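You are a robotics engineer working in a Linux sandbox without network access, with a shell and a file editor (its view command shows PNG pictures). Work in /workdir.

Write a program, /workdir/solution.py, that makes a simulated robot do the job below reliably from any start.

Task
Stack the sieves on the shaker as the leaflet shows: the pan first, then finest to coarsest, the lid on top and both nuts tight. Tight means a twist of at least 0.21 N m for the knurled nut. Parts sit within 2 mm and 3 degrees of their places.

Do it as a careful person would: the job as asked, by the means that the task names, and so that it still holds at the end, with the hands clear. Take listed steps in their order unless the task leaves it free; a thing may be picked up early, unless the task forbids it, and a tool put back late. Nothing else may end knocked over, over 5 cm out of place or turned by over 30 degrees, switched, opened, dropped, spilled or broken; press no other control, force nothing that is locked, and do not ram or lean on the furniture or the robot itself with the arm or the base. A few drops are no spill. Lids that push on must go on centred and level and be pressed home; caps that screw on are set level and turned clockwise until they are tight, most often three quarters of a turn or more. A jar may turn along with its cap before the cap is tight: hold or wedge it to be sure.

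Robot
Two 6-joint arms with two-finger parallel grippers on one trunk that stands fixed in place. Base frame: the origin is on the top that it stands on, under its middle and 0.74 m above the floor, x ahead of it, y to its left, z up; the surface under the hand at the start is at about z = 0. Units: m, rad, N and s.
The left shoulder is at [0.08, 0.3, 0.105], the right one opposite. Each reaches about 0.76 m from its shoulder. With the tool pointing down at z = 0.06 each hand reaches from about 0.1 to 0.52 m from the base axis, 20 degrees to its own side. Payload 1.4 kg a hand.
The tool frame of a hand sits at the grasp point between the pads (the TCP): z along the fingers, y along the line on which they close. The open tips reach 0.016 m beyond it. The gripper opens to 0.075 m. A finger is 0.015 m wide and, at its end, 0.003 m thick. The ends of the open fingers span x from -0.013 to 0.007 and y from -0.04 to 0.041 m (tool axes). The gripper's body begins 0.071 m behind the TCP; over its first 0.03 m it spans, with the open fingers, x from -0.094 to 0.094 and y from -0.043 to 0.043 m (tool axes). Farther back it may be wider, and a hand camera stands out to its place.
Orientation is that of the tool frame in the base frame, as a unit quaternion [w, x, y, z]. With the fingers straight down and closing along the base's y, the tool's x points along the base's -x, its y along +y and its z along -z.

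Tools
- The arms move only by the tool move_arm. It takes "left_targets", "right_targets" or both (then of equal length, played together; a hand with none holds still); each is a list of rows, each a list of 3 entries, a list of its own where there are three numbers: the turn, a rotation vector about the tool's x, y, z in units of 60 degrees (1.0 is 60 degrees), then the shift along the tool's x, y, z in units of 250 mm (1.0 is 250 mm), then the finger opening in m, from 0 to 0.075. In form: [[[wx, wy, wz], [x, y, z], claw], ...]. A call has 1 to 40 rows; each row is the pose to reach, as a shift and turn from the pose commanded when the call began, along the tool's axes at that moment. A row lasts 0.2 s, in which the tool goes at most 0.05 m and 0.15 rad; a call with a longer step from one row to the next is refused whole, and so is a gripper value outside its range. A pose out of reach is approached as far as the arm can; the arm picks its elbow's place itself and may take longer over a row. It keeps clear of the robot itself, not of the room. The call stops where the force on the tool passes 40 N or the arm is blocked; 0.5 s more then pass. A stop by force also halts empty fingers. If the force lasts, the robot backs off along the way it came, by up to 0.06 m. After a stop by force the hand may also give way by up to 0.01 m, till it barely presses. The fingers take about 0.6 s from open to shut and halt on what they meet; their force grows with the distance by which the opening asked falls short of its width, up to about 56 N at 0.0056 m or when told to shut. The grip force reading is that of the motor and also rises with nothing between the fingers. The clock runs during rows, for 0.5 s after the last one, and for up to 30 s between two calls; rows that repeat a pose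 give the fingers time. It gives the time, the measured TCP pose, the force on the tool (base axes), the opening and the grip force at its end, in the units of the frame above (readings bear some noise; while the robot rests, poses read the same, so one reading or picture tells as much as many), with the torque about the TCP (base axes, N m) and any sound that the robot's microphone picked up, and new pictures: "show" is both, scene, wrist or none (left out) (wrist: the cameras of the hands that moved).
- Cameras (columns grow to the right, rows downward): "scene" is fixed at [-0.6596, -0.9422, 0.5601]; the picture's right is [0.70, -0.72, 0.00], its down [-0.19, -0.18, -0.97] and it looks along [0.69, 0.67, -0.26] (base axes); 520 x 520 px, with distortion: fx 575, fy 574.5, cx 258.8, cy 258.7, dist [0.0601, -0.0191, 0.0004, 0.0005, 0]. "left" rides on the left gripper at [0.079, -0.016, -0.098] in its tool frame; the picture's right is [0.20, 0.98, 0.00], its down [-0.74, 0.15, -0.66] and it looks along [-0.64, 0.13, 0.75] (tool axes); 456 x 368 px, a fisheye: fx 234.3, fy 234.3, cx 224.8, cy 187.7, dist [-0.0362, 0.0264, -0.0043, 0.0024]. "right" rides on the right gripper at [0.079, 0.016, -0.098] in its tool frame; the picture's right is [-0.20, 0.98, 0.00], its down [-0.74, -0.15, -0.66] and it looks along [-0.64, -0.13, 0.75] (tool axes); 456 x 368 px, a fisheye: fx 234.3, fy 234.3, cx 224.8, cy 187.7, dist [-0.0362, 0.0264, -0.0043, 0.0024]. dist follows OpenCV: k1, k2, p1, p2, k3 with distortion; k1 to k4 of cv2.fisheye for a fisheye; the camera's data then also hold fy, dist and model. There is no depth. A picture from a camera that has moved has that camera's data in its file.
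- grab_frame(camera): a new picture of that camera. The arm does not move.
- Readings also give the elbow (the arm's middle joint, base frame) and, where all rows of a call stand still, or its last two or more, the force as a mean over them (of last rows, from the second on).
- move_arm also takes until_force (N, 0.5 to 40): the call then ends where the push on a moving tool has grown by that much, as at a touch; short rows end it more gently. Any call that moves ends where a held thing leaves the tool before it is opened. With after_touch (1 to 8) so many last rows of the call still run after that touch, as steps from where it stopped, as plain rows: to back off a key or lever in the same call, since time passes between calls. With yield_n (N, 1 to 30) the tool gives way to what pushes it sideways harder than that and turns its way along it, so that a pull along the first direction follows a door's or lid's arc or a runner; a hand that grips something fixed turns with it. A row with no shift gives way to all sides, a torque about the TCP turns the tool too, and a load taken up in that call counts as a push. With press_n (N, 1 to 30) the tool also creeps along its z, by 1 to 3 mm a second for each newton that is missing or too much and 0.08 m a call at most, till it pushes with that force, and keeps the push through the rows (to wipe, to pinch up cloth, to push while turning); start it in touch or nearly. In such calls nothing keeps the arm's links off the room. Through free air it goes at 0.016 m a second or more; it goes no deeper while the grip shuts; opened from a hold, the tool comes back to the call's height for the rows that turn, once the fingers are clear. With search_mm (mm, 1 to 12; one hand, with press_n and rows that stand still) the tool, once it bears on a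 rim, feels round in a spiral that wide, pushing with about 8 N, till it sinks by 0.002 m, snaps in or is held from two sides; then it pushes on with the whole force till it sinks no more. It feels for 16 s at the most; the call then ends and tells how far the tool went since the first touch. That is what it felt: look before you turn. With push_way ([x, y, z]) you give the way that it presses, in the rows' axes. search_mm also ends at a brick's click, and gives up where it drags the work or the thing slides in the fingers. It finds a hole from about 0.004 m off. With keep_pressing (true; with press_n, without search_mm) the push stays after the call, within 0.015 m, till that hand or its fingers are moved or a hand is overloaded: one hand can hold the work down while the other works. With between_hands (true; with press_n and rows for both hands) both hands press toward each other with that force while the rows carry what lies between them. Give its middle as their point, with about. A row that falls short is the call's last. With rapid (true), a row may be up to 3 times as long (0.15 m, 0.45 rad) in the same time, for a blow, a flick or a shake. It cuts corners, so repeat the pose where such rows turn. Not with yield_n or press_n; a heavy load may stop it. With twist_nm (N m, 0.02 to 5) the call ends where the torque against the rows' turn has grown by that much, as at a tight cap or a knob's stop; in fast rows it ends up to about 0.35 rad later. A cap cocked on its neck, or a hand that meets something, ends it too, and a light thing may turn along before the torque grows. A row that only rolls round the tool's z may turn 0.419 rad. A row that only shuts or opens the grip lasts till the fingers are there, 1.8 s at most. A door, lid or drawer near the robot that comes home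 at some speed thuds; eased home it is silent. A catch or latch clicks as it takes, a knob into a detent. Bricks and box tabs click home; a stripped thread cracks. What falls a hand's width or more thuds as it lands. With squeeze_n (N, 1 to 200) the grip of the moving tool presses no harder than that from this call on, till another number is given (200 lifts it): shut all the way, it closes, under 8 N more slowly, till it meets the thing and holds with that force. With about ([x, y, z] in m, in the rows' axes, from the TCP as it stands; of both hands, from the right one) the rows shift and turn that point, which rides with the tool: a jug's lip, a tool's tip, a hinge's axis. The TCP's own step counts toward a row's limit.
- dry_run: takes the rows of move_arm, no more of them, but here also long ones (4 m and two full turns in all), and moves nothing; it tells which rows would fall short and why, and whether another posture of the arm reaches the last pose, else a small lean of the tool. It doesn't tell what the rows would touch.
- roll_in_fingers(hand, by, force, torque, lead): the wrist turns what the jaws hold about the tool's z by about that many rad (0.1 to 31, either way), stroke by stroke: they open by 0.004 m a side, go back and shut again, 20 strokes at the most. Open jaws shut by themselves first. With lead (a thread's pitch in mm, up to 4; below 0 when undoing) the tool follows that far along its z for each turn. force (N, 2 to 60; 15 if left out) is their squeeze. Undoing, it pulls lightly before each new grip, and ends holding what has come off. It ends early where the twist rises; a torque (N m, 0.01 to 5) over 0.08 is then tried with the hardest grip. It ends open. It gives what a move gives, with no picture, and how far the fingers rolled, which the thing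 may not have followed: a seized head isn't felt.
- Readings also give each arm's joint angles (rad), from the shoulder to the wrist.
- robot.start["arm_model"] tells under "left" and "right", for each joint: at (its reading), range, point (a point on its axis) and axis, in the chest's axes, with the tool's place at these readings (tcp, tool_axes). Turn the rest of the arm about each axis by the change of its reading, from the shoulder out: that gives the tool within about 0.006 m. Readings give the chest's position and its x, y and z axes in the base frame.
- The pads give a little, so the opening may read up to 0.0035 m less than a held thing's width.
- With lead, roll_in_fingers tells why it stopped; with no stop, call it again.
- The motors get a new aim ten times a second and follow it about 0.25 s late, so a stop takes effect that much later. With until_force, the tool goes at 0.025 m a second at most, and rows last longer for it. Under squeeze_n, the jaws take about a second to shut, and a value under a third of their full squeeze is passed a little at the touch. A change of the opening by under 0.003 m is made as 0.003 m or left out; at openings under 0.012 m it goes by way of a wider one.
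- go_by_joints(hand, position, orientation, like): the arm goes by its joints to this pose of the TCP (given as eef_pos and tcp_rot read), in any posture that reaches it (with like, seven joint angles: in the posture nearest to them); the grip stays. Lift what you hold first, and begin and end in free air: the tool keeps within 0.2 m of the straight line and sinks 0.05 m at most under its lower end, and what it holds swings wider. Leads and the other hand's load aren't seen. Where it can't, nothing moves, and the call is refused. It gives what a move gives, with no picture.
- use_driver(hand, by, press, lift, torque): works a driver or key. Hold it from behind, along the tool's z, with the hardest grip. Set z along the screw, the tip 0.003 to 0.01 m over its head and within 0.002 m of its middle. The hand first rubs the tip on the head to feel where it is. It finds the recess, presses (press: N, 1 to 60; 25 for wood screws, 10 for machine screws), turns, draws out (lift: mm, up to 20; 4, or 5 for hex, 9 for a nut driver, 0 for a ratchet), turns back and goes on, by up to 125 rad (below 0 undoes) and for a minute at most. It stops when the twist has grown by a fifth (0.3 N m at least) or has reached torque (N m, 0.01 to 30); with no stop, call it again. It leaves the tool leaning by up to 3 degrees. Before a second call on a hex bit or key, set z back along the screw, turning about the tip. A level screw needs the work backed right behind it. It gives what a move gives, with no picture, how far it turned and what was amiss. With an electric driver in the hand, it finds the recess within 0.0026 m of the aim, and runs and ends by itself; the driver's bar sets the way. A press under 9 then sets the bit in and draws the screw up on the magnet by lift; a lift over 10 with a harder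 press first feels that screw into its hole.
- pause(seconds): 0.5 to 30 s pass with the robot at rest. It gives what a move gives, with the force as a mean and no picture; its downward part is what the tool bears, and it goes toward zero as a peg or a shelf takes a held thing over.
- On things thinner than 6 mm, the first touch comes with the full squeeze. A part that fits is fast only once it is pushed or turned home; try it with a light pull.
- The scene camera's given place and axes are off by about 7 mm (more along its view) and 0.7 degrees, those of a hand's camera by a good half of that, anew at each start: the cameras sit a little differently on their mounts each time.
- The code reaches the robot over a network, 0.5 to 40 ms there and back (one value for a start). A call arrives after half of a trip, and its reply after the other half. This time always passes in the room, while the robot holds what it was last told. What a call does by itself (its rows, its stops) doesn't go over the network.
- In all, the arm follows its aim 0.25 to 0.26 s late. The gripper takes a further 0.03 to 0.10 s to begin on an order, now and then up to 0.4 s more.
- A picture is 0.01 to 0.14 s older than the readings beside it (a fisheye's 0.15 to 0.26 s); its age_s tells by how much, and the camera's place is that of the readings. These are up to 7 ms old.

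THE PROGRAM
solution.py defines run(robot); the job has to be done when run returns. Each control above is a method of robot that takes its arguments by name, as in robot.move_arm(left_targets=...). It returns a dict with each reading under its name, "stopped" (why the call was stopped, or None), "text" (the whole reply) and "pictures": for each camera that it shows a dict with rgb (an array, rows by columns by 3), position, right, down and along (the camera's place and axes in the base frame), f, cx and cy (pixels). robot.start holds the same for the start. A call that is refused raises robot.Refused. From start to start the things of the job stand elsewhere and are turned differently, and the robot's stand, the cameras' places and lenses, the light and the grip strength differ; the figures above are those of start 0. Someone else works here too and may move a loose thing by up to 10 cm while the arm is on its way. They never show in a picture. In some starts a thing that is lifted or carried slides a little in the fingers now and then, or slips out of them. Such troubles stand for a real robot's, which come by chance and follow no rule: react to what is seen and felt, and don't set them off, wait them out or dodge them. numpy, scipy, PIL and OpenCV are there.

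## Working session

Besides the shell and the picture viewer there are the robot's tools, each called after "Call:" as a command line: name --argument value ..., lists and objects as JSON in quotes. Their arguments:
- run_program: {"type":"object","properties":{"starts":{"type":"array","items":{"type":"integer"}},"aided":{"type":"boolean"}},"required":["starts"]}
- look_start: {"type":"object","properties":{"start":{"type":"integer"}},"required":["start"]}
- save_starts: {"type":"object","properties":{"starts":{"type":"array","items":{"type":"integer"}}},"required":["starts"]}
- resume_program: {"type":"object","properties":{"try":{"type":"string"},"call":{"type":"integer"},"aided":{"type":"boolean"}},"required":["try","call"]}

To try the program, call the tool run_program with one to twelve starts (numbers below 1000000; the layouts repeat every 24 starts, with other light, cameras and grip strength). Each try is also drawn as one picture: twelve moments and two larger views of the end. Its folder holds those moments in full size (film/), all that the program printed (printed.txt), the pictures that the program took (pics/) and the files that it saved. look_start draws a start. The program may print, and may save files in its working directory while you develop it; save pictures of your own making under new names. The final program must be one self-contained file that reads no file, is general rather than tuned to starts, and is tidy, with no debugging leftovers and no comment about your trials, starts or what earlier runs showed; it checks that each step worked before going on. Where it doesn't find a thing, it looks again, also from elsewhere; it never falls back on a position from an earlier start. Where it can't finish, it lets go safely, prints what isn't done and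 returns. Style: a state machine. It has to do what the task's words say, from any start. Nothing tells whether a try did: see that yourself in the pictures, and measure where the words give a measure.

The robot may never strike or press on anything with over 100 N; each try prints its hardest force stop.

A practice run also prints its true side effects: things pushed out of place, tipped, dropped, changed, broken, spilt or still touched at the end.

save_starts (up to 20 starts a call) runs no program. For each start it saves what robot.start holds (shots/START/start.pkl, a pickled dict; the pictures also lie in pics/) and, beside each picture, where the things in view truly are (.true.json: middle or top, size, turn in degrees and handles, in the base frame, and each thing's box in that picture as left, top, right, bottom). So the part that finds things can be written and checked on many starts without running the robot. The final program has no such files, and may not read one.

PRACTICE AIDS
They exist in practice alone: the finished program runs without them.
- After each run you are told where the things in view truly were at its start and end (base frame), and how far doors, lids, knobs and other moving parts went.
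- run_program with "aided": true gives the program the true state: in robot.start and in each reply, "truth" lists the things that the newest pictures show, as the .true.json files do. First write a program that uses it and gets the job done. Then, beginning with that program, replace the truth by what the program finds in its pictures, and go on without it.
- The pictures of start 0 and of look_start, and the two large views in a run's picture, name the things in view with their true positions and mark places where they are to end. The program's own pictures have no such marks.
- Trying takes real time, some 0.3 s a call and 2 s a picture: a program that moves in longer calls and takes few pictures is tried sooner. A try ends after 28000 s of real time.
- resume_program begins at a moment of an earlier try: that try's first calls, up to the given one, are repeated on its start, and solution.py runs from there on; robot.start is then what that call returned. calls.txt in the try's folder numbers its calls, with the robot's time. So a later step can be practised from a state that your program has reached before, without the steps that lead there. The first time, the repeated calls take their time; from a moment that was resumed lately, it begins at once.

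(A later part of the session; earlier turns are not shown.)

Call:
run_program --starts '[26,27,29,30,31,32,33,34,35,37,38,41]' --aided true

```text
start 26: the program ran to its end; ended at 1155 s after 468 calls; force stops 0; side effects: none; picture: runs/025_start26/film.png
truly, at the start (base frame, m): sieve pan middle [0.283, -0.223, 0.017], turned 88.0 degrees; blue sieve middle [0.247, 0.308, 0.017], turned 36.0 degrees; green sieve middle [0.175, -0.077, 0.017], turned -99.0 degrees; yellow sieve middle [0.424, 0.52, 0.017], turned -48.0 degrees; red sieve middle [0.176, 0.475, 0.017], turned 98.0 degrees; black sieve middle [0.445, 0.3, 0.017], turned 102.0 degrees; clamp lid middle [0.451, -0.062, 0.019], turned -160.0 degrees; knurled nut middle [0.104, 0.073, 0.008], turned 116.0 degrees; knurled nut middle [0.493, 0.134, 0.008], turned 170.0 degrees; leaflet middle [0.624, 0.459, 0.133], turned -90.0 degrees
truly, at the end (base frame, m): sieve pan middle [0.318, 0.11, 0.064], turned 67.0 degrees; blue sieve middle [0.318, 0.11, 0.09], turned -47.0 degrees; green sieve middle [0.318, 0.11, 0.116], turned -62.0 degrees; yellow sieve middle [0.318, 0.11, 0.142], turned -150.0 degrees; red sieve middle [0.318, 0.11, 0.168], turned -64.0 degrees; black sieve middle [0.317, 0.11, 0.194], turned 104.0 degrees; clamp lid middle [0.317, 0.11, 0.224], turned -90.0 degrees; knurled nut middle [0.318, 0.04, 0.234], turned -156.0 degrees; leaflet middle [0.624, 0.459, 0.133], turned -90.0 degrees
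The pan is in its place.
The blue sieve is in its place.
The green sieve is in its place.
The yellow sieve is in its place.
The red sieve is in its place.
The black sieve is in its place.
The lid is in its place.
The second nut is in its place.
The first nut is in its place.
The sieves are stacked, and the lid is clamped.

start 27: the program ran to its end; ended at 1284 s after 538 calls; force stops 0; side effects: none; picture: runs/025_start27/film.png
truly, at the start (base frame, m): sieve pan middle [0.131, -0.126, 0.017], turned 30.0 degrees; blue sieve middle [0.243, 0.364, 0.017], turned -145.0 degrees; green sieve middle [0.32, 0.015, 0.017], turned -111.0 degrees; yellow sieve middle [0.43, 0.599, 0.017], turned -171.0 degrees; red sieve middle [0.183, 0.603, 0.017], turned 127.0 degrees; black sieve middle [0.434, 0.449, 0.017], turned 90.0 degrees; clamp lid middle [0.512, -0.049, 0.019], turned -168.0 degrees; knurled nut middle [0.181, 0.128, 0.008], turned 104.0 degrees; knurled nut middle [0.121, 0.03, 0.008], turned 151.0 degrees; leaflet middle [0.664, 0.585, 0.133], turned -91.0 degrees
truly, at the end (base frame, m): sieve pan middle [0.368, 0.21, 0.064], turned 106.0 degrees; blue sieve middle [0.368, 0.21, 0.09], turned -76.0 degrees; green sieve middle [0.368, 0.21, 0.116], turned -110.0 degrees; yellow sieve middle [0.369, 0.21, 0.142], turned 144.0 degrees; red sieve middle [0.368, 0.21, 0.168], turned -37.0 degrees; black sieve middle [0.368, 0.21, 0.194], turned 41.0 degrees; clamp lid middle [0.367, 0.21, 0.224], turned -90.0 degrees; knurled nut middle [0.368, 0.28, 0.234], turned -119.0 degrees
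The pan is in its place.
The blue sieve is in its place.
The green sieve is in its place.
The yellow sieve is in its place.
The red sieve is in its place.
The black sieve is in its place.
The lid is in its place.
The first nut is in its place.
Setback in lift: stopped in row 8 (left hand): the held thing left the tool; the commanded pose is now the measured one.
Setback in lift: stopped in row 7 (left hand): the held thing left the tool; the commanded pose is now the measured one.
Setback in carry: stopped in row 6 (left hand): the held thing left the tool; the commanded pose is now the measured one.
The second nut is in its place.
The sieves are stacked, and the lid is clamped.

start 29: the program ran to its end; ended at 1269 s after 508 calls; force stops 0; side effects: none; picture: runs/025_start29/film.png
truly, at the start (base frame, m): sieve pan middle [0.247, -0.349, 0.017], turned -81.0 degrees; blue sieve middle [0.191, 0.138, 0.017], turned 35.0 degrees; green sieve middle [0.188, -0.073, 0.017], turned -102.0 degrees; yellow sieve middle [0.524, 0.025, 0.017], turned 153.0 degrees; red sieve middle [0.29, 0.336, 0.017], turned -96.0 degrees; black sieve middle [0.463, 0.182, 0.017], turned 116.0 degrees; clamp lid middle [0.513, -0.294, 0.019], turned -98.0 degrees; knurled nut middle [0.442, 0.349, 0.008], turned 159.0 degrees; knurled nut middle [0.329, -0.17, 0.008], turned -142.0 degrees; leaflet middle [0.658, 0.359, 0.133], turned -89.0 degrees
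truly, at the end (base frame, m): sieve pan middle [0.368, 0.01, 0.064], turned 34.0 degrees; blue sieve middle [0.369, 0.01, 0.09], turned -29.0 degrees; green sieve middle [0.369, 0.01, 0.116], turned -71.0 degrees; yellow sieve middle [0.369, 0.01, 0.142], turned 129.0 degrees; red sieve middle [0.368, 0.01, 0.168], turned 145.0 degrees; black sieve middle [0.368, 0.01, 0.194], turned 137.0 degrees; clamp lid middle [0.368, 0.01, 0.224], turned -90.0 degrees; knurled nut middle [0.368, -0.06, 0.234], turned 114.0 degrees
The pan is in its place.
The blue sieve is in its place.
The green sieve is in its place.
The yellow sieve is in its place.
The red sieve is in its place.
The black sieve is in its place.
The lid is in its place.
The second nut is in its place.
The first nut is in its place.
The sieves are stacked, and the lid is clamped.

start 30: the program ran to its end; ended at 1275 s after 513 calls; force stops 0; side effects: none; picture: runs/025_start30/film.png
truly, at the start (base frame, m): sieve pan middle [0.35, -0.613, 0.017], turned 113.0 degrees; blue sieve middle [0.118, -0.141, 0.017], turned 154.0 degrees; green sieve middle [0.211, -0.367, 0.017], turned 115.0 degrees; yellow sieve middle [0.442, 0.189, 0.017], turned 156.0 degrees; red sieve middle [0.256, 0.18, 0.017], turned -164.0 degrees; black sieve middle [0.422, 0.028, 0.017], turned -173.0 degrees; clamp lid middle [0.539, -0.434, 0.019], turned 175.0 degrees; knurled nut middle [0.42, -0.36, 0.008], turned 74.0 degrees; knurled nut middle [0.192, 0.046, 0.008], turned -147.0 degrees; leaflet middle [0.669, 0.153, 0.133], turned -90.0 degrees
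truly, at the end (base frame, m): sieve pan middle [0.368, -0.189, 0.064], turned 137.0 degrees; blue sieve middle [0.369, -0.19, 0.09], turned -121.0 degrees; green sieve middle [0.369, -0.19, 0.116], turned -126.0 degrees; yellow sieve middle [0.369, -0.19, 0.142], turned 41.0 degrees; red sieve middle [0.369, -0.19, 0.168], turned 139.0 degrees; black sieve middle [0.368, -0.19, 0.194], turned -168.0 degrees; clamp lid middle [0.368, -0.19, 0.224], turned -90.0 degrees; knurled nut middle [0.368, -0.26, 0.234], turned -10.0 degrees
The pan is in its place.
The blue sieve is in its place.
Setback in lift: stopped in row 6 (right hand): the held thing left the tool; the commanded pose is now the measured one.
The green sieve is in its place.
The yellow sieve is in its place.
The red sieve is in its place.
The black sieve is in its place.
The lid is in its place.
The first nut is in its place.
The second nut is in its place.
The sieves are stacked, and the lid is clamped.

start 31: the program ran to its end; ended at 1200 s after 486 calls; force stops 0; side effects: none; picture: runs/025_start31/film.png
truly, at the start (base frame, m): sieve pan middle [0.427, -0.334, 0.017], turned -98.0 degrees; blue sieve middle [0.219, 0.27, 0.017], turned -80.0 degrees; green sieve middle [0.139, -0.029, 0.017], turned -93.0 degrees; yellow sieve middle [0.455, 0.449, 0.017], turned 77.0 degrees; red sieve middle [0.22, 0.477, 0.017], turned -149.0 degrees; black sieve middle [0.459, 0.26, 0.017], turned -78.0 degrees; clamp lid middle [0.566, -0.13, 0.019], turned 77.0 degrees; knurled nut middle [0.226, 0.129, 0.008], turned 54.0 degrees; knurled nut middle [0.247, -0.021, 0.008], turned -130.0 degrees; leaflet middle [0.667, 0.44, 0.133], turned -90.0 degrees
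truly, at the end (base frame, m): sieve pan middle [0.368, 0.11, 0.064], turned -84.0 degrees; blue sieve middle [0.368, 0.11, 0.09], turned 175.0 degrees; green sieve middle [0.368, 0.11, 0.116], turned -164.0 degrees; yellow sieve middle [0.368, 0.11, 0.142], turned -7.0 degrees; red sieve middle [0.368, 0.11, 0.168], turned 53.0 degrees; black sieve middle [0.368, 0.11, 0.194], turned -58.0 degrees; clamp lid middle [0.367, 0.11, 0.224], turned 90.0 degrees; knurled nut middle [0.368, 0.04, 0.234], turned -12.0 degrees; knurled nut middle [0.368, 0.18, 0.234], turned 153.0 degrees
The pan is in its place.
The blue sieve is in its place.
The green sieve is in its place.
The yellow sieve is in its place.
The red sieve is in its place.
The black sieve is in its place.
The lid is in its place.
The first nut is in its place.
The second nut is in its place.
The sieves are stacked, and the lid is clamped.

start 32: the program ran to its end; ended at 1219 s after 490 calls; force stops 0; side effects: none; picture: runs/025_start32/film.png
truly, at the start (base frame, m): sieve pan middle [0.249, -0.261, 0.017], turned 8.0 degrees; blue sieve middle [0.288, 0.274, 0.017], turned -107.0 degrees; green sieve middle [0.216, -0.116, 0.017], turned 120.0 degrees; yellow sieve middle [0.418, 0.47, 0.017], turned -82.0 degrees; red sieve middle [0.162, 0.431, 0.017], turned 91.0 degrees; black sieve middle [0.444, 0.253, 0.017], turned -65.0 degrees; clamp lid middle [0.519, -0.168, 0.019], turned -123.0 degrees; knurled nut middle [0.185, 0.2, 0.008], turned 95.0 degrees; knurled nut middle [0.173, 0.007, 0.008], turned 15.0 degrees; leaflet middle [0.65, 0.434, 0.133], turned -91.0 degrees
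truly, at the end (base frame, m): sieve pan middle [0.368, 0.06, 0.064], turned 87.0 degrees; blue sieve middle [0.368, 0.06, 0.09], turned -178.0 degrees; green sieve middle [0.368, 0.06, 0.116], turned 137.0 degrees; yellow sieve middle [0.368, 0.06, 0.142], turned -178.0 degrees; red sieve middle [0.368, 0.059, 0.168], turned -73.0 degrees; black sieve middle [0.368, 0.06, 0.194], turned -63.0 degrees
The pan is in its place.
The blue sieve is in its place.
The green sieve is in its place.
The yellow sieve is in its place.
The red sieve is in its place.
The black sieve is in its place.
The lid is in its place.
The second nut is in its place.
The first nut is in its place.
The sieves are stacked, and the lid is clamped.

start 33: the program ran to its end; ended at 1314 s after 519 calls; force stops 0; side effects: none; picture: runs/025_start33/film.png
truly, at the start (base frame, m): sieve pan middle [0.233, -0.352, 0.017], turned -55.0 degrees; blue sieve middle [0.227, 0.141, 0.017], turned 74.0 degrees; green sieve middle [0.21, -0.158, 0.017], turned -156.0 degrees; yellow sieve middle [0.443, 0.442, 0.017], turned -29.0 degrees; red sieve middle [0.246, 0.336, 0.017], turned 92.0 degrees; black sieve middle [0.447, 0.204, 0.017], turned -103.0 degrees; clamp lid middle [0.512, -0.18, 0.019], turned 74.0 degrees; knurled nut middle [0.222, 0.017, 0.008], turned 118.0 degrees; knurled nut middle [0.121, 0.214, 0.008], turned -66.0 degrees; leaflet middle [0.662, 0.34, 0.133], turned -92.0 degrees
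truly, at the end (base frame, m): sieve pan middle [0.368, 0.01, 0.064], turned 100.0 degrees; blue sieve middle [0.368, 0.01, 0.09], turned -1.0 degrees; green sieve middle [0.368, 0.01, 0.116], turned -136.0 degrees; yellow sieve middle [0.368, 0.01, 0.142], turned -145.0 degrees; red sieve middle [0.368, 0.01, 0.168], turned -33.0 degrees; black sieve middle [0.368, 0.01, 0.194], turned -101.0 degrees; clamp lid middle [0.367, 0.01, 0.224], turned 90.0 degrees; knurled nut middle [0.368, -0.06, 0.234], turned 101.0 degrees; knurled nut middle [0.368, 0.08, 0.234], turned 129.0 degrees
The pan is in its place.
The blue sieve is in its place.
The green sieve is in its place.
The yellow sieve is in its place.
The red sieve is in its place.
The black sieve is in its place.
The lid is in its place.
The first nut is in its place.
The second nut is in its place.
The sieves are stacked, and the lid is clamped.

start 34: the program ran to its end; ended at 1179 s after 466 calls; force stops 0; side effects: none; picture: runs/025_start34/film.png
truly, at the start (base frame, m): sieve pan middle [0.393, -0.405, 0.017], turned -92.0 degrees; blue sieve middle [0.174, -0.027, 0.017], turned 35.0 degrees; green sieve middle [0.225, -0.222, 0.017], turned 121.0 degrees; yellow sieve middle [0.461, 0.296, 0.017], turned -138.0 degrees; red sieve middle [0.253, 0.309, 0.017], turned 136.0 degrees; black sieve middle [0.477, 0.134, 0.017], turned 11.0 degrees; clamp lid middle [0.562, -0.257, 0.019], turned -71.0 degrees; knurled nut middle [0.372, -0.199, 0.008], turned 18.0 degrees; knurled nut middle [0.197, 0.128, 0.008], turned 48.0 degrees; leaflet middle [0.674, 0.32, 0.133], turned -90.0 degrees
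truly, at the end (base frame, m): sieve pan middle [0.368, -0.04, 0.064], turned -67.0 degrees; blue sieve middle [0.369, -0.04, 0.09], turned 82.0 degrees; green sieve middle [0.368, -0.04, 0.116], turned -144.0 degrees; yellow sieve middle [0.368, -0.039, 0.142], turned 145.0 degrees; red sieve middle [0.368, -0.04, 0.168], turned 24.0 degrees; black sieve middle [0.368, -0.04, 0.194], turned 24.0 degrees; clamp lid middle [0.368, -0.04, 0.224], turned -90.0 degrees; knurled nut middle [0.368, -0.11, 0.234], turned -35.0 degrees
The pan is in its place.
The blue sieve is in its place.
The green sieve is in its place.
The yellow sieve is in its place.
The red sieve is in its place.
The black sieve is in its place.
The lid is in its place.
The first nut is in its place.
The second nut is in its place.
The sieves are stacked, and the lid is clamped.

start 35: the program ran to its end; ended at 1303 s after 526 calls; force stops 0; side effects: none; picture: runs/025_start35/film.png
truly, at the start (base frame, m): sieve pan middle [0.354, -0.323, 0.017], turned -125.0 degrees; blue sieve middle [0.195, 0.278, 0.017], turned -19.0 degrees; green sieve middle [0.275, -0.075, 0.017], turned -152.0 degrees; yellow sieve middle [0.439, 0.522, 0.017], turned -161.0 degrees; red sieve middle [0.149, 0.45, 0.017], turned -132.0 degrees; black sieve middle [0.432, 0.346, 0.017], turned -12.0 degrees; clamp lid middle [0.545, -0.107, 0.019], turned -51.0 degrees; knurled nut middle [0.238, 0.094, 0.008], turned -92.0 degrees; leaflet middle [0.648, 0.351, 0.133], turned -89.0 degrees
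truly, at the end (base frame, m): sieve pan middle [0.368, 0.11, 0.064], turned -117.0 degrees; blue sieve middle [0.368, 0.11, 0.09], turned -134.0 degrees; green sieve middle [0.367, 0.11, 0.116], turned -152.0 degrees; yellow sieve middle [0.368, 0.11, 0.142], turned 127.0 degrees; red sieve middle [0.368, 0.11, 0.168], turned 67.0 degrees; black sieve middle [0.368, 0.11, 0.194], turned -63.0 degrees; clamp lid middle [0.367, 0.11, 0.224], turned -90.0 degrees; knurled nut middle [0.368, 0.18, 0.234], turned 71.0 degrees
The pan is in its place.
The blue sieve is in its place.
The green sieve is in its place.
The yellow sieve is in its place.
The red sieve is in its place.
The black sieve is in its place.
The lid is in its place.
The first nut is in its place.
The second nut is in its place.
The sieves are stacked, and the lid is clamped.

start 37: the program ran to its end; ended at 1315 s after 539 calls; force stops 0; side effects: none; picture: runs/025_start37/film.png
truly, at the start (base frame, m): sieve pan middle [0.325, -0.258, 0.017], turned -109.0 degrees; blue sieve middle [0.269, 0.285, 0.017], turned 167.0 degrees; green sieve middle [0.163, 0.037, 0.017], turned -24.0 degrees; yellow sieve middle [0.393, 0.47, 0.017], turned -156.0 degrees; red sieve middle [0.185, 0.49, 0.017], turned -121.0 degrees; black sieve middle [0.408, 0.324, 0.017], turned 11.0 degrees; clamp lid middle [0.537, -0.159, 0.019], turned 39.0 degrees; knurled nut middle [0.144, 0.212, 0.008], turned -143.0 degrees; knurled nut middle [0.349, -0.05, 0.008], turned -79.0 degrees; leaflet middle [0.671, 0.442, 0.133], turned -90.0 degrees
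truly, at the end (base frame, m): sieve pan middle [0.369, 0.11, 0.064], turned -110.0 degrees; blue sieve middle [0.369, 0.11, 0.09], turned 180.0 degrees; green sieve middle [0.368, 0.11, 0.116], turned -91.0 degrees; yellow sieve middle [0.369, 0.11, 0.142], turned 139.0 degrees; red sieve middle [0.368, 0.11, 0.168], turned 74.0 degrees; black sieve middle [0.368, 0.11, 0.194], turned 13.0 degrees; clamp lid middle [0.367, 0.111, 0.224], turned 90.0 degrees; knurled nut middle [0.368, 0.18, 0.234], turned -10.0 degrees
The pan is in its place.
The blue sieve is in its place.
The green sieve is in its place.
The yellow sieve is in its place.
The red sieve is in its place.
The black sieve is in its place.
The lid is in its place.
The second nut is in its place.
The first nut is in its place.
The sieves are stacked, and the lid is clamped.

start 38: the program ran to its end; ended at 385 s after 151 calls; force stops 0; side effects: none; picture: runs/025_start38/film.png
truly, at the start (base frame, m): sieve pan middle [0.349, -0.276, 0.017], turned -36.0 degrees; blue sieve middle [0.199, 0.2, 0.017], turned 84.0 degrees; green sieve middle [0.19, -0.008, 0.017], turned -10.0 degrees; yellow sieve middle [0.408, 0.316, 0.017], turned -150.0 degrees; red sieve middle [0.192, 0.394, 0.017], turned 88.0 degrees; black sieve middle [0.524, 0.046, 0.017], turned 110.0 degrees; clamp lid middle [0.525, -0.301, 0.019], turned -99.0 degrees; knurled nut middle [0.296, -0.164, 0.008], turned 154.0 degrees; knurled nut middle [0.156, 0.103, 0.008], turned -42.0 degrees; leaflet middle [0.652, 0.341, 0.133], turned -92.0 degrees
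truly, at the end (base frame, m): sieve pan middle [0.368, 0.01, 0.064], turned -32.0 degrees; blue sieve middle [0.369, 0.01, 0.09], turned -1.0 degrees; green sieve middle [0.368, 0.01, 0.116], turned 5.0 degrees; yellow sieve middle [0.369, 0.01, 0.142], turned 116.0 degrees; red sieve middle [0.192, 0.394, 0.017], turned 88.0 degrees; black sieve middle [0.524, 0.046, 0.017], turned 110.0 degrees; clamp lid middle [0.525, -0.301, 0.019], turned -99.0 degrees; knurled nut middle [0.296, -0.164, 0.008], turned 154.0 degrees; knurled nut middle [0.156, 0.103, 0.008], turned -42.0 degrees
The pan is in its place.
The blue sieve is in its place.
The green sieve is in its place.
Setback in lift: stopped in row 9 (left hand): the held thing left the tool; the commanded pose is now the measured one.
The yellow sieve is in its place.
The red sieve cannot be brought to its place.
Not done: the red sieve is not in its place; the black sieve is not in its place; the lid is not in its place; the first nut is not in its place; the second nut is not in its place; the first nut is not tight; the second nut is not tight.

start 41: the program ran to its end; ended at 1199 s after 476 calls; force stops 0; side effects: none; picture: runs/025_start41/film.png
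truly, at the start (base frame, m): sieve pan middle [0.337, -0.008, 0.017], turned 93.0 degrees; blue sieve middle [0.533, 0.254, 0.017], turned 123.0 degrees; green sieve middle [0.142, 0.123, 0.017], turned 9.0 degrees; yellow sieve middle [0.43, 0.489, 0.017], turned -16.0 degrees; red sieve middle [0.273, 0.388, 0.017], turned -106.0 degrees; black sieve middle [0.114, 0.535, 0.017], turned 165.0 degrees; clamp lid middle [0.518, -0.066, 0.019], turned -140.0 degrees; knurled nut middle [0.203, 0.277, 0.008], turned 87.0 degrees; knurled nut middle [0.257, 0.292, 0.008], turned 14.0 degrees; leaflet middle [0.666, 0.556, 0.133], turned -90.0 degrees
truly, at the end (base frame, m): sieve pan middle [0.368, 0.21, 0.064], turned 94.0 degrees; blue sieve middle [0.368, 0.21, 0.09], turned 28.0 degrees; green sieve middle [0.368, 0.21, 0.116], turned 165.0 degrees; yellow sieve middle [0.368, 0.21, 0.142], turned -130.0 degrees; red sieve middle [0.369, 0.209, 0.168], turned -114.0 degrees; black sieve middle [0.368, 0.209, 0.194], turned -14.0 degrees; clamp lid middle [0.368, 0.21, 0.224], turned -90.0 degrees; knurled nut middle [0.368, 0.14, 0.234], turned -117.0 degrees; knurled nut middle [0.368, 0.28, 0.235], turned 19.0 degrees
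The pan is in its place.
The blue sieve is in its place.
The green sieve is in its place.
The yellow sieve is in its place.
The red sieve is in its place.
The black sieve is in its place.
The lid is in its place.
The first nut is in its place.
The second nut is in its place.
The sieves are stacked, and the lid is clamped.
```

```bash
cd /workdir; wc -l dev/src/*; ls runs | tail -30
```

```text
  193 dev/src/10_geometry.py
  144 dev/src/20_world.py
  162 dev/src/30_models.py
  198 dev/src/32_view.py
  161 dev/src/40_space.py
  235 dev/src/45_eyes.py
  181 dev/src/50_arm.py
  181 dev/src/60_plans.py
  540 dev/src/70_job.py
 1995 total
018_start5
018_start6
018_start8
019_start0
019_start1
019_start15
019_start16
020_start0
021_start0
021_start1
021_start12
021_start15
021_start16
021_start21
022_start0
023_start0
024_start15
024_start4
025_start26
025_start27
025_start29
025_start30
025_start31
025_start32
025_start33
025_start34
025_start35
025_start37
025_start38
025_start41
```

```bash
cd /workdir; cat dev/src/70_job.py
```

```text
# ------------------------------------------------------------------ the job

EVERYTHING = PARTS + ['shaker']
SIGHTS = [(0.3, -1.0), (0.36, -0.3), (0.34, 0.45), (0.2, 0.8)]  # distance from an arm's base, and bearing outward
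MORE_SIGHTS = [(0.2, -1.2), (0.2, -0.5), (0.45, -0.8), (0.48, -0.3), (0.45, 0.2), (0.3, -1.45), (0.33, 0.95), (0.2, 0.2)]
SLID = np.array([0.003, 0.001, 0.003, 0.02, 0.08, 0.02])  # how a part may have shifted in the fingers
LET_GO = np.array([0.0015, 0.0015, 0.0015, 0.025, 0.025, 0.015])  # how it may have shifted as they opened
SEATED = np.array([0.001, 0.001, 0.0004, 0.003, 0.003, 1])  # how much play it has in its seat
PROBES = (0, -0.0025, 0.0025, -0.005, 0.005)  # how far ahead of its seat a part is aimed at each try
ON_THREAD = np.array([0.0002, 0.0002, 0.0006, 0, 0, 0])  # how far a nut may be from where its turns should have brought it
NEARLY_DOWN = 0.0012  # gap over the lid to which a nut is run down
LIGHT_GRIP = 0.0255  # an opening a little narrower than a nut
TIGHT_TWIST, MOST_TWIST = 0.34, 0.42  # N m; the first is what counts as tight, with a margin for the friction of the joints
MOST_SETBACKS, MOST_TRIES, MOST_STROKES = 20, 8, 120


def sight(side, distance, outward):
    return arm_base(side)[:2] + distance * np.array([np.cos(outward), SIDES[side] * np.sin(outward)])


def vantage(side, point):
    """The stance from which an arm has a good view of a point on the table."""
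    heading = bearing(side, point)
    out = np.clip(length(point - arm_base(side)[:2]) - 0.08, 0.17, 0.42)
    height, tilt = (np.interp(out, (0.17, 0.22, 0.42), values) for values in ((0.15, 0.17, 0.19), (0.06, 0.35, 0.5)))
    return np.r_[arm_base(side)[:2] + out * np.array([np.cos(heading), np.sin(heading)]), height, heading, tilt]


def way_ahead(tool):
    """The level direction in which a hand points."""
    return turn(Z, stance_of(tool)[3])[:3, X]


class Job:
    """The state machine: each state does one step, checks it and returns the next state."""

    def __init__(self, robot):
        self.robot = robot
        self.world = World({side: read_joints(robot.start, side) for side in SIDES})
        self.eyes = Eyes(robot, self.world)
        self.arms = {side: Arm(robot, self.world, side) for side in SIDES}
        self.arm = self.arms['left']  # the one at work
        self.parked = set()
        self.plan = None
        self.seated = {}  # part: the rod that it is on, or 0
        self.down, self.tight = set(), set()  # the nuts that are run down to the lid, and those that are tight
        self.strokes = dict.fromkeys(NUTS, 0)
        self.tries = dict.fromkeys(PARTS, 0)  # how often a part was gone for
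        self.misses = 0  # how often the held part did not get into its seat
        self.setbacks = 0
        self.given_up = False

    def run(self):
        state = self.wake
        while state and self.setbacks < MOST_SETBACKS + 4:
            try:
                state = state()
            except (Setback, self.robot.Refused) as trouble:
                print(f'Setback in {state.__name__}: {trouble}.')
                self.setbacks += 1
                self.given_up |= self.setbacks >= MOST_SETBACKS
                state = self.recover
        self.report()

    def report(self):
        undone = [f'the {name} is not in its place' for name in PARTS if name not in self.seated]
        undone += [f'the {name} is not tight' for name in NUTS if name not in self.tight]
        print('Not done: ' + '; '.join(undone) + '.' if undone else 'The sieves are stacked, and the lid is clamped.')

    # -------------------------------------------------------------- looking and getting about

    def look(self, wanted=()):
        return self.eyes.look(self.arm.side, self.arm.gap, wanted)

    def watch(self, name, spread):
        """Measure a part, allowing for more and more of a shift; returns whether it was seen."""
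        for scale in (0, 1, 3) if name in self.world.holder else (1, 3):
            self.world.loosen(name, scale * spread)
            if name in self.look():
                return True
        return False

    def space(self, side):
        return Space(self.world, side, self.world.standing())

    def planner(self, name, ignore=()):
        idle = {side: self.world.joints[side] if side in self.parked else backward(side, stance_pose(self.berth(side)))
                for side in SIDES}
        return Planner(self.world, name, idle, ignore)

    def is_clear(self, side, tool, margin):
        return self.space(side).clearance(tool[None], self.arms[side].opening)[0] > margin

    def go(self, stance):
        arm = self.arm
        load = [(name, self.world.in_tool(name)) for name in self.world.holder]
        route = self.space(arm.side).route(stance_of(arm.tool), stance, max(arm.gap, arm.opening), *load)
        if route is None:
            raise Setback('there is no clear way')
        self.parked.discard(arm.side)
        arm.travel(route)

    def berth(self, side):
        """Where an arm waits, out of the other one's way."""
        space = Space(self.world, side, self.world.standing())
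        space.other = []
        stances = np.array([vantage(side, sight(side, 0.2, outward)) for outward in (0.8, 0.6, 0.4, 0.2, 0)])
        return stances[space.clearance(stance_pose(stances), 0.075).clip(max=0.025).argmax()]

    def park(self, side):
        if side not in self.parked:
            self.arm = self.arms[side]
            self.go(self.berth(side))
            self.parked.add(side)
            self.look(EVERYTHING)

    def use(self, side):
        self.park(other(side))
        self.arm = self.arms[side]
        return self.arm

    def look_round(self, sights, wanted):
        """Look at one (side, point) after the other until all wanted things are found."""
        for side, point in sights:
            if not self.eyes.lost & set(wanted):
                break
            if self.is_clear(side, stance_pose(vantage(side, point)), 0.02):
                self.use(side).opening = 0.075 if self.arms[side].opening > 0.07 else 0.02
                self.go(vantage(side, point))
                self.look(EVERYTHING)

    # -------------------------------------------------------------- measuring a part against its place

    def is_still_at(self, planned, within):
        """Whether the part that is gone for is seen where it was, with room for the hand."""
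        plan = self.plan
        if plan.name not in self.look(EVERYTHING):
            self.eyes.lost.add(plan.name)
            return False
        pose = self.world.pose(plan.name)
        moved = step_between(planned, pose)
        tools = shift(way_up(pose)) @ holding(pose, plan.heading, plan.grasp)
        return (length(moved[:3]) < within and (plan.name != 'lid' or abs(wrap(moved[5], np.pi)) < 0.12)
                and self.planner(plan.name).ease(plan.side, tools[None], handling(plan.name).opening)[0] > CRAMPED / 2)

    def target(self):
        """The pose at which the plan is to leave its part."""
        plan = self.plan
        if plan.spot is not None:
            return shift([*plan.spot, 0])
        return self.world.pose('shaker') @ seat_in_shaker(plan.name, plan.rod)

    def tool_at(self, offset):
        """The tool pose that brings the held part to an offset (in the shaker's axes) from its target."""
        plan = self.plan
        target = shift(self.world.pose('shaker')[:3, :3] @ offset) @ self.target()
        grasp = inverse(self.world.in_tool(plan.name))
        spin = wrap(plan.place_heading - stance_of(target @ grasp)[3])
        if plan.name == 'lid' and plan.spot is None:
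            spin = np.pi * round(spin / np.pi)
        return target @ turn(Z, spin) @ grasp

    def misfit(self, pose):
        """How far the part at this pose is beside its target and above it, and how much it leans."""
        off = inverse(self.target()) @ pose
        aside = length(off[:2, 3])
        if self.plan.name == 'lid':
            aside = length(np.abs(carry(off, [(ROD_Y, 0, 0), (-ROD_Y, 0, 0)])[:, :2]) - (ROD_Y, 0)).max()
        return aside, off[2, 3], lean_of(off)

    def is_home(self, slack):
        """A part that has missed its seat stands high and aslant."""
        aside, above, lean = self.misfit(self.world.pose(self.plan.name))
        if self.plan.name in NUTS:
            return aside < 0.005 * slack and above < 0.005 * slack and lean < 0.25
        return aside < 0.004 * slack and abs(above) < 0.002 * slack and lean < 0.035 * slack

    def is_gripping(self):
        return self.arm.opening == 0 and abs(self.arm.gap - handling(self.plan.name).width) < 0.002 + 0.1 * self.arm.gap

    def check_load(self):
        """Measure how the part lies in the fingers; returns whether it was seen to lie as the plan has it."""
        name = self.plan.name
        if not self.is_gripping():
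            raise Setback(f'the {name} is not in the fingers')
        self.world.allow_slide(name)
        if not self.watch(name, SLID):
            return False
        grasp = inverse(self.world.in_tool(name))
        slid = step_between(holding(np.eye(4), stance_of(grasp)[3], self.plan.grasp), grasp)
        return length(slid[3:]) < 0.25 and abs(slid[2]) < (0.007 if name in NUTS else 0.013)

    # -------------------------------------------------------------- states: finding the things

    def wake(self):
        for side, arm in self.arms.items():
            self.eyes.look(side, arm.gap, EVERYTHING, self.robot.start['pictures'][side])
            arm.anchor()
        return self.draw_back

    def draw_back(self):
        """Bring both hands in towards the robot, with the fingers narrow where they start close to the rods."""
        for side, self.arm in self.arms.items():
            if not self.is_clear(side, self.arm.tool, 0.03):
                self.arm.grip(0.02)
            self.go(vantage(side, sight(side, 0.2, 0)))
            self.arm.grip(0.075)
            self.look(EVERYTHING)
        return self.survey

    def survey(self):
        self.look_round([(side, sight(side, *place)) for places in (SIGHTS, MORE_SIGHTS) for side in SIDES for place in places],
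                        EVERYTHING)
        return self.choose

    def find(self):
        """Look for the missing things, first where they were last seen."""
        wanted = ['shaker'] if 'shaker' in self.eyes.lost else self.next_parts()
        places = [self.world.pose(name)[:2, 3] for name in wanted + UNNAMED if name in self.world.known]
        sights = [(side, place + step) for place in places for side in SIDES for step in ((0, 0), (-0.08, 0.05), (0.08, -0.05))
                  if length(place - arm_base(side)[:2]) < 0.55]
        sights += [(side, sight(side, *place)) for side in SIDES for place in SIGHTS + MORE_SIGHTS]
        self.look_round(sights, wanted)
        if set(wanted) <= self.eyes.lost:
            print(f'The {wanted[0]} is nowhere to be seen.')
            return self.finish
        return self.choose

    def next_parts(self):
        waiting = [name for name in PARTS if name not in self.seated]
        return waiting if set(waiting) <= set(NUTS) else waiting[:1]

    def choose(self):
        """Decide on the next part and on how to take it."""
        if self.given_up:
            return self.finish
        if not self.next_parts():
            return self.next_nut
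        seen = [name for name in self.next_parts() if name not in self.eyes.lost]
        if not seen or 'shaker' in self.eyes.lost:
            return self.find
        rods = [rod for rod in (1, -1) if rod not in self.seated.values()] if seen[0] in NUTS else [0]
        plans = [self.planner(name).best(rods) for name in seen if self.tries[name] < MOST_TRIES]
        self.plan = max(filter(None, plans), key=lambda plan: plan.ease - 0.3 * (plan.spot is not None), default=None)
        if self.plan is None:
            print(f'The {seen[0]} cannot be brought to its place.')
            return self.finish
        self.tries[self.plan.name] += 1
        return self.approach

    # -------------------------------------------------------------- states: moving one part

    def approach(self):
        """Go over the part and make sure that it is still there."""
        plan, arm = self.plan, self.use(self.plan.side)
        arm.opening = handling(plan.name).opening
        planned = self.world.pose(plan.name)
        self.go(stance_of(shift(way_up(planned)[-1]) @ holding(planned, plan.heading, plan.grasp)))
        return self.take if self.is_still_at(planned, 0.012) else self.choose

    def take(self):
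        plan, arm, how = self.plan, self.arm, handling(self.plan.name)
        planned = self.world.pose(plan.name)
        above = rise(0.025) @ holding(planned, plan.heading, plan.grasp)
        arm.move(above)
        arm.settle(above)
        if not self.is_still_at(planned, 0.008):
            return self.retreat
        arm.ease(blend(arm.tool, holding(self.world.pose(plan.name), plan.heading, plan.grasp), 5), 4)
        arm.grip(0, how.squeeze)
        if not self.is_gripping():
            raise Setback(f'the fingers missed the {plan.name}')
        shove = 0.0004 + 0.02 * footprint(plan.name)
        self.world.attach(plan.name, arm.side, [shove, 0.002, shove, 0.01, 0.01, 0.02], inverse(plan.grasp)[Y, 3])
        arm.weight_at = carry(self.world.in_tool(plan.name), [0.012 * UP])[0]
        self.eyes.fixed.discard(plan.name)
        self.misses = 0
        return self.lift

    def lift(self):
        """Raise the part straight up, clear of the table or of the seat that it missed."""
        name = self.plan.name
        pose, shaker = self.world.pose(name), self.world.pose('shaker')
        self.arm.weight = handling(name).weight
        height = LIFT
        if length(pose[:2, 3] - shaker[:2, 3]) < 0.09:
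            height = seat_in_shaker(name)[2, 3] + way_in(name)[1, 2]
        if height > pose[2, 3] + 0.004:
            self.arm.move(rise(height - pose[2, 3]) @ self.arm.tool)
        return self.carry if self.is_fit_to_seat() else self.put_aside

    def is_fit_to_seat(self):
        """A part that lies badly in the fingers is taken anew, but not for ever."""
        lies_well = self.check_load() or self.tries[self.plan.name] > MOST_TRIES / 2
        return lies_well and self.misses < len(PROBES) and not self.given_up

    def put_aside(self):
        """Choose a spot on the table for the held part."""
        if self.plan.spot is None:
            plan = self.planner(self.plan.name).aside(self.plan)
            if plan is None:
                self.misses = 0
                return self.bring_over
            self.plan = plan
        return self.carry

    def carry(self):
        if self.plan.spot is not None:
            self.go(stance_of(self.tool_at(LIFT * UP)))
            return self.set_down
        if self.misfit(self.world.pose(self.plan.name))[0] > 0.015:
            front = way_in(self.plan.name)[0]
            self.go(stance_of(self.tool_at(front)))
            if not self.is_fit_to_seat():
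                return self.put_aside
            self.arm.move(self.tool_at(front), 0.05)
            self.arm.settle(self.tool_at(front))
        return self.bring_over

    def bring_over(self):
        over = self.tool_at(way_in(self.plan.name)[1])
        if length(step_between(self.arm.tool, over)[3:]) > 0.2:
            self.go(stance_of(over))
        self.arm.move(over, 0.05)
        return self.line_up

    def set_down(self):
        self.check_load()
        self.arm.move(self.tool_at(0.015 * UP))
        self.check_load()
        self.arm.ease(blend(self.arm.tool, self.tool_at(0 * UP), 5), 2)
        self.arm.unload(self.tool_at(0 * UP))
        return self.let_go

    def line_up(self):
        """Hold the part just over its seat, and correct until the camera finds that it will dip in centred."""
        arm, name, entry = self.arm, self.plan.name, handling(self.plan.name).entry
        probe = PROBES[self.misses % len(PROBES)] * way_ahead(arm.tool)
        self.check_load()
        for round_ in range(6):
            hover = arm.dipped(shift(probe) @ self.tool_at(entry * UP), -HOVER)
            if length(step_between(arm.tool, hover)[:3]) > 0.006:
                arm.move(hover)
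            arm.settle(hover, tries=2)
            self.check_load()
            pose = shift(-probe) @ self.world.pose(name)
            aside, _, lean = self.misfit(arm.dipped(pose, self.misfit(pose)[1] - entry))
            if aside < 0.0009 + 0.0003 * round_ and lean < (0.1 if name in NUTS else 0.025 + 0.004 * round_):
                return self.lower
        raise Setback(f'the {name} could not be lined up')

    def lower(self):
        """Dip the part into the mouth of its seat and shake it down, in stages so that a catch is noticed early."""
        arm, name = self.arm, self.plan.name
        arm.dip(self.misfit(self.world.pose(name))[1] - handling(name).entry + 0.003)
        for height in (0.024, 0) if name == 'lid' else (0,):
            goal = self.tool_at(height * UP)
            arm.ease(blend(arm.tool, goal, int(length(goal[:3, 3] - arm.tool[:3, 3]) / 0.003) + 2), 2)
            if arm.tool[2, 3] - goal[2, 3] > 0.009:
                break
        arm.unload(goal)
        self.check_load()
        if self.is_home(slack=1.5):
            return self.centre if name in RINGS else self.let_go
        self.misses += 1
        return self.lift

    def centre(self):
        """A ring has some play in its seat, so shift it until it is on the shaker's axis."""
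        arm, name, aim = self.arm, self.plan.name, np.zeros(3)
        for _ in range(3):
            off = (self.world.pose(name) - self.target())[:2, 3]
            if length(off) < 0.0008:
                break
            aim[:2] -= off
            arm.weight = RING_HANDLING.weight
            arm.ease(shift(aim) @ self.tool_at(0.001 * UP), 4, 1.3)
            arm.unload(shift(aim) @ self.tool_at(0 * UP))
            self.check_load()
        return self.let_go

    def let_go(self):
        """Open the fingers and rise clear."""
        arm, plan = self.arm, self.plan
        self.world.detach(plan.name, [0] * 6)
        arm.grip(handling(plan.name).release)
        arm.weight = 0
        here = arm.tool
        arm.ease(blend(here, rise(0.012) @ here, 3), 2)
        arm.move(rise(0.04 if plan.spot is None else LIFT) @ here)
        return self.inspect

    def inspect(self):
        """Look whether the part has stayed where it was left, if need be also from farther back."""
        arm, name = self.arm, self.plan.name
        self.eyes.fixed.add(name)
        seen = self.watch(name, LET_GO)
        back = shift(0.01 * UP - 0.03 * way_ahead(arm.tool)) @ arm.tool
        if not seen and self.is_clear(arm.side, back, 0.01):
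            arm.move(back)
            seen = name in self.look()
        if seen and self.plan.spot is None and self.is_home(slack=1):
            self.seat(name, self.plan.rod)
        else:
            self.eyes.fixed.discard(name)
            if not seen:
                self.eyes.lost.add(name)
        return self.choose

    def seat(self, name, rod):
        print(f'The {name} is in its place.')
        self.seated[name] = rod

        def in_seat(state):
            return inverse(self.world.pose('shaker', state) @ seat_in_shaker(name, rod)) @ self.world.pose(name, state)

        self.world.observe(in_seat, turn(Z, yaw_of(in_seat(None))), np.diag(SEATED ** -2))

    # -------------------------------------------------------------- states: the nuts

    def thread_left(self, name):
        """How far a nut is above the lid."""
        return (inverse(self.world.pose('shaker')) @ self.world.pose(name))[2, 3] - LID_SEAT - BUSH_TOP

    def stroke(self, opening, **options):
        """Turn the nut clockwise, and swing the open fingers back; returns the angle and the twist that it met."""
        plan, arm = self.plan, self.arm
        axis = shift(self.world.pose(plan.name)[:3, 3])
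        self.strokes[plan.name] += 1
        start = stance_of(arm.tool)[3]
        stop = arm.swing(holding(axis, np.linspace(start, plan.place_heading, 15), plan.grasp), opening, **options)
        if stop and 'torque' not in stop:
            raise Setback(stop)
        if abs(arm.gap - NUT_HANDLING.width) > 0.004:
            raise Setback(f'the fingers missed the {plan.name}')
        end, twist = stance_of(arm.tool)[3], MOST_TWIST if stop else arm.reply[arm.side + '_ft_torque'][Z]
        if arm.swing(holding(axis, np.linspace(end, plan.heading, 15), plan.grasp), NUT_HANDLING.release):
            raise Setback(arm.reply['stopped'])
        if not arm.anchored:
            arm.anchor()
        return start - end, twist

    def next_nut(self):
        """Both nuts are run down before either is tightened, since one alone would lever the lid up."""
        waiting = [name for name in NUTS if name not in self.down] or [name for name in NUTS if name not in self.tight]
        if not waiting:
            return self.review
        self.plan = self.planner(waiting[0], RINGS + ['lid']).strokes()
        if self.plan is None or self.strokes[waiting[0]] > MOST_STROKES:
            print(f'The {waiting[0]} cannot be turned home.')
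            return self.finish
        return self.reach_nut

    def reach_nut(self):
        plan, arm = self.plan, self.use(self.plan.side)
        arm.opening = NUT_HANDLING.release
        self.go(stance_of(rise(0.025) @ holding(self.world.pose(plan.name), plan.heading, plan.grasp)))
        self.watch(plan.name, ON_THREAD)
        arm.ease(blend(arm.tool, holding(self.world.pose(plan.name), plan.heading, plan.grasp), 5), 4)
        return self.tighten if plan.name in self.down else self.run_down

    def run_down(self):
        """Spin the nut with a light grip for up to a turn, and look how far it has come."""
        name, turned = self.plan.name, 0
        while turned < 2 * np.pi and self.thread_left(name) > NEARLY_DOWN:
            angle, _ = self.stroke(LIGHT_GRIP)
            self.world.part(name)[Z] -= THREAD_PITCH * angle / (2 * np.pi)
            turned += angle
        self.watch(name, ON_THREAD)
        if self.thread_left(name) > NEARLY_DOWN + 0.0003:
            return self.run_down if self.strokes[name] <= MOST_STROKES else self.leave_nut
        self.down.add(name)
        return self.tighten if self.down == set(NUTS) else self.leave_nut

    def tighten(self):
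        """Turn with the hardest grip until the nut has withstood the twist twice; if it gave, the other one is tried again."""
        name, withstood = self.plan.name, 0
        while withstood < 2 and self.strokes[name] <= MOST_STROKES:
            if self.stroke(0, twist_nm=MOST_TWIST)[1] > TIGHT_TWIST:
                withstood += 1
            else:
                withstood = 0
                self.tight.clear()
        if withstood == 2:
            self.tight.add(name)
        return self.leave_nut

    def leave_nut(self):
        self.arm.move(rise(0.04) @ self.arm.tool)
        self.watch(self.plan.name, ON_THREAD)
        return self.next_nut

    def review(self):
        """Look whether the lid is level and both nuts bear on it."""
        for name in NUTS:
            self.world.loosen(name, ON_THREAD)
        if self.watch('lid', LET_GO):
            off = inverse(self.world.pose('shaker')) @ self.world.pose('lid')
            if abs(off[2, 3] - LID_SEAT) > 0.002 or lean_of(off) > np.radians(3):
                del self.seated['lid']
            self.tight = {name for name in self.tight if self.thread_left(name) < 0.002}
        return self.finish

    # -------------------------------------------------------------- states: setbacks and the end

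    def recover(self):
        """Find out what the hand holds after a setback."""
        arm = self.arm
        if not arm.anchored:
            arm.anchor()
        for name in list(self.world.holder):
            if self.is_gripping():
                self.misses += 2
                return self.lift
            self.world.detach(name, [0.01] * 6)
            self.eyes.lost.add(name)
            arm.weight = 0
        if self.plan and arm.opening < handling(self.plan.name).width:
            arm.grip(handling(self.plan.name).opening)
        return self.retreat

    def retreat(self):
        """Get the empty hand clear of what it is close to."""
        arm = self.arm
        higher = rise(0.04) @ arm.tool
        here, there = self.space(arm.side).clearance(np.array([arm.tool, higher]), arm.opening)
        if here < 0.025 and there > here:
            arm.move(higher)
        self.look(EVERYTHING)
        return self.choose

    def finish(self):
        self.given_up = True
        for side in SIDES:
            self.park(side)
        return None


def run(robot):
    Job(robot).run()
```

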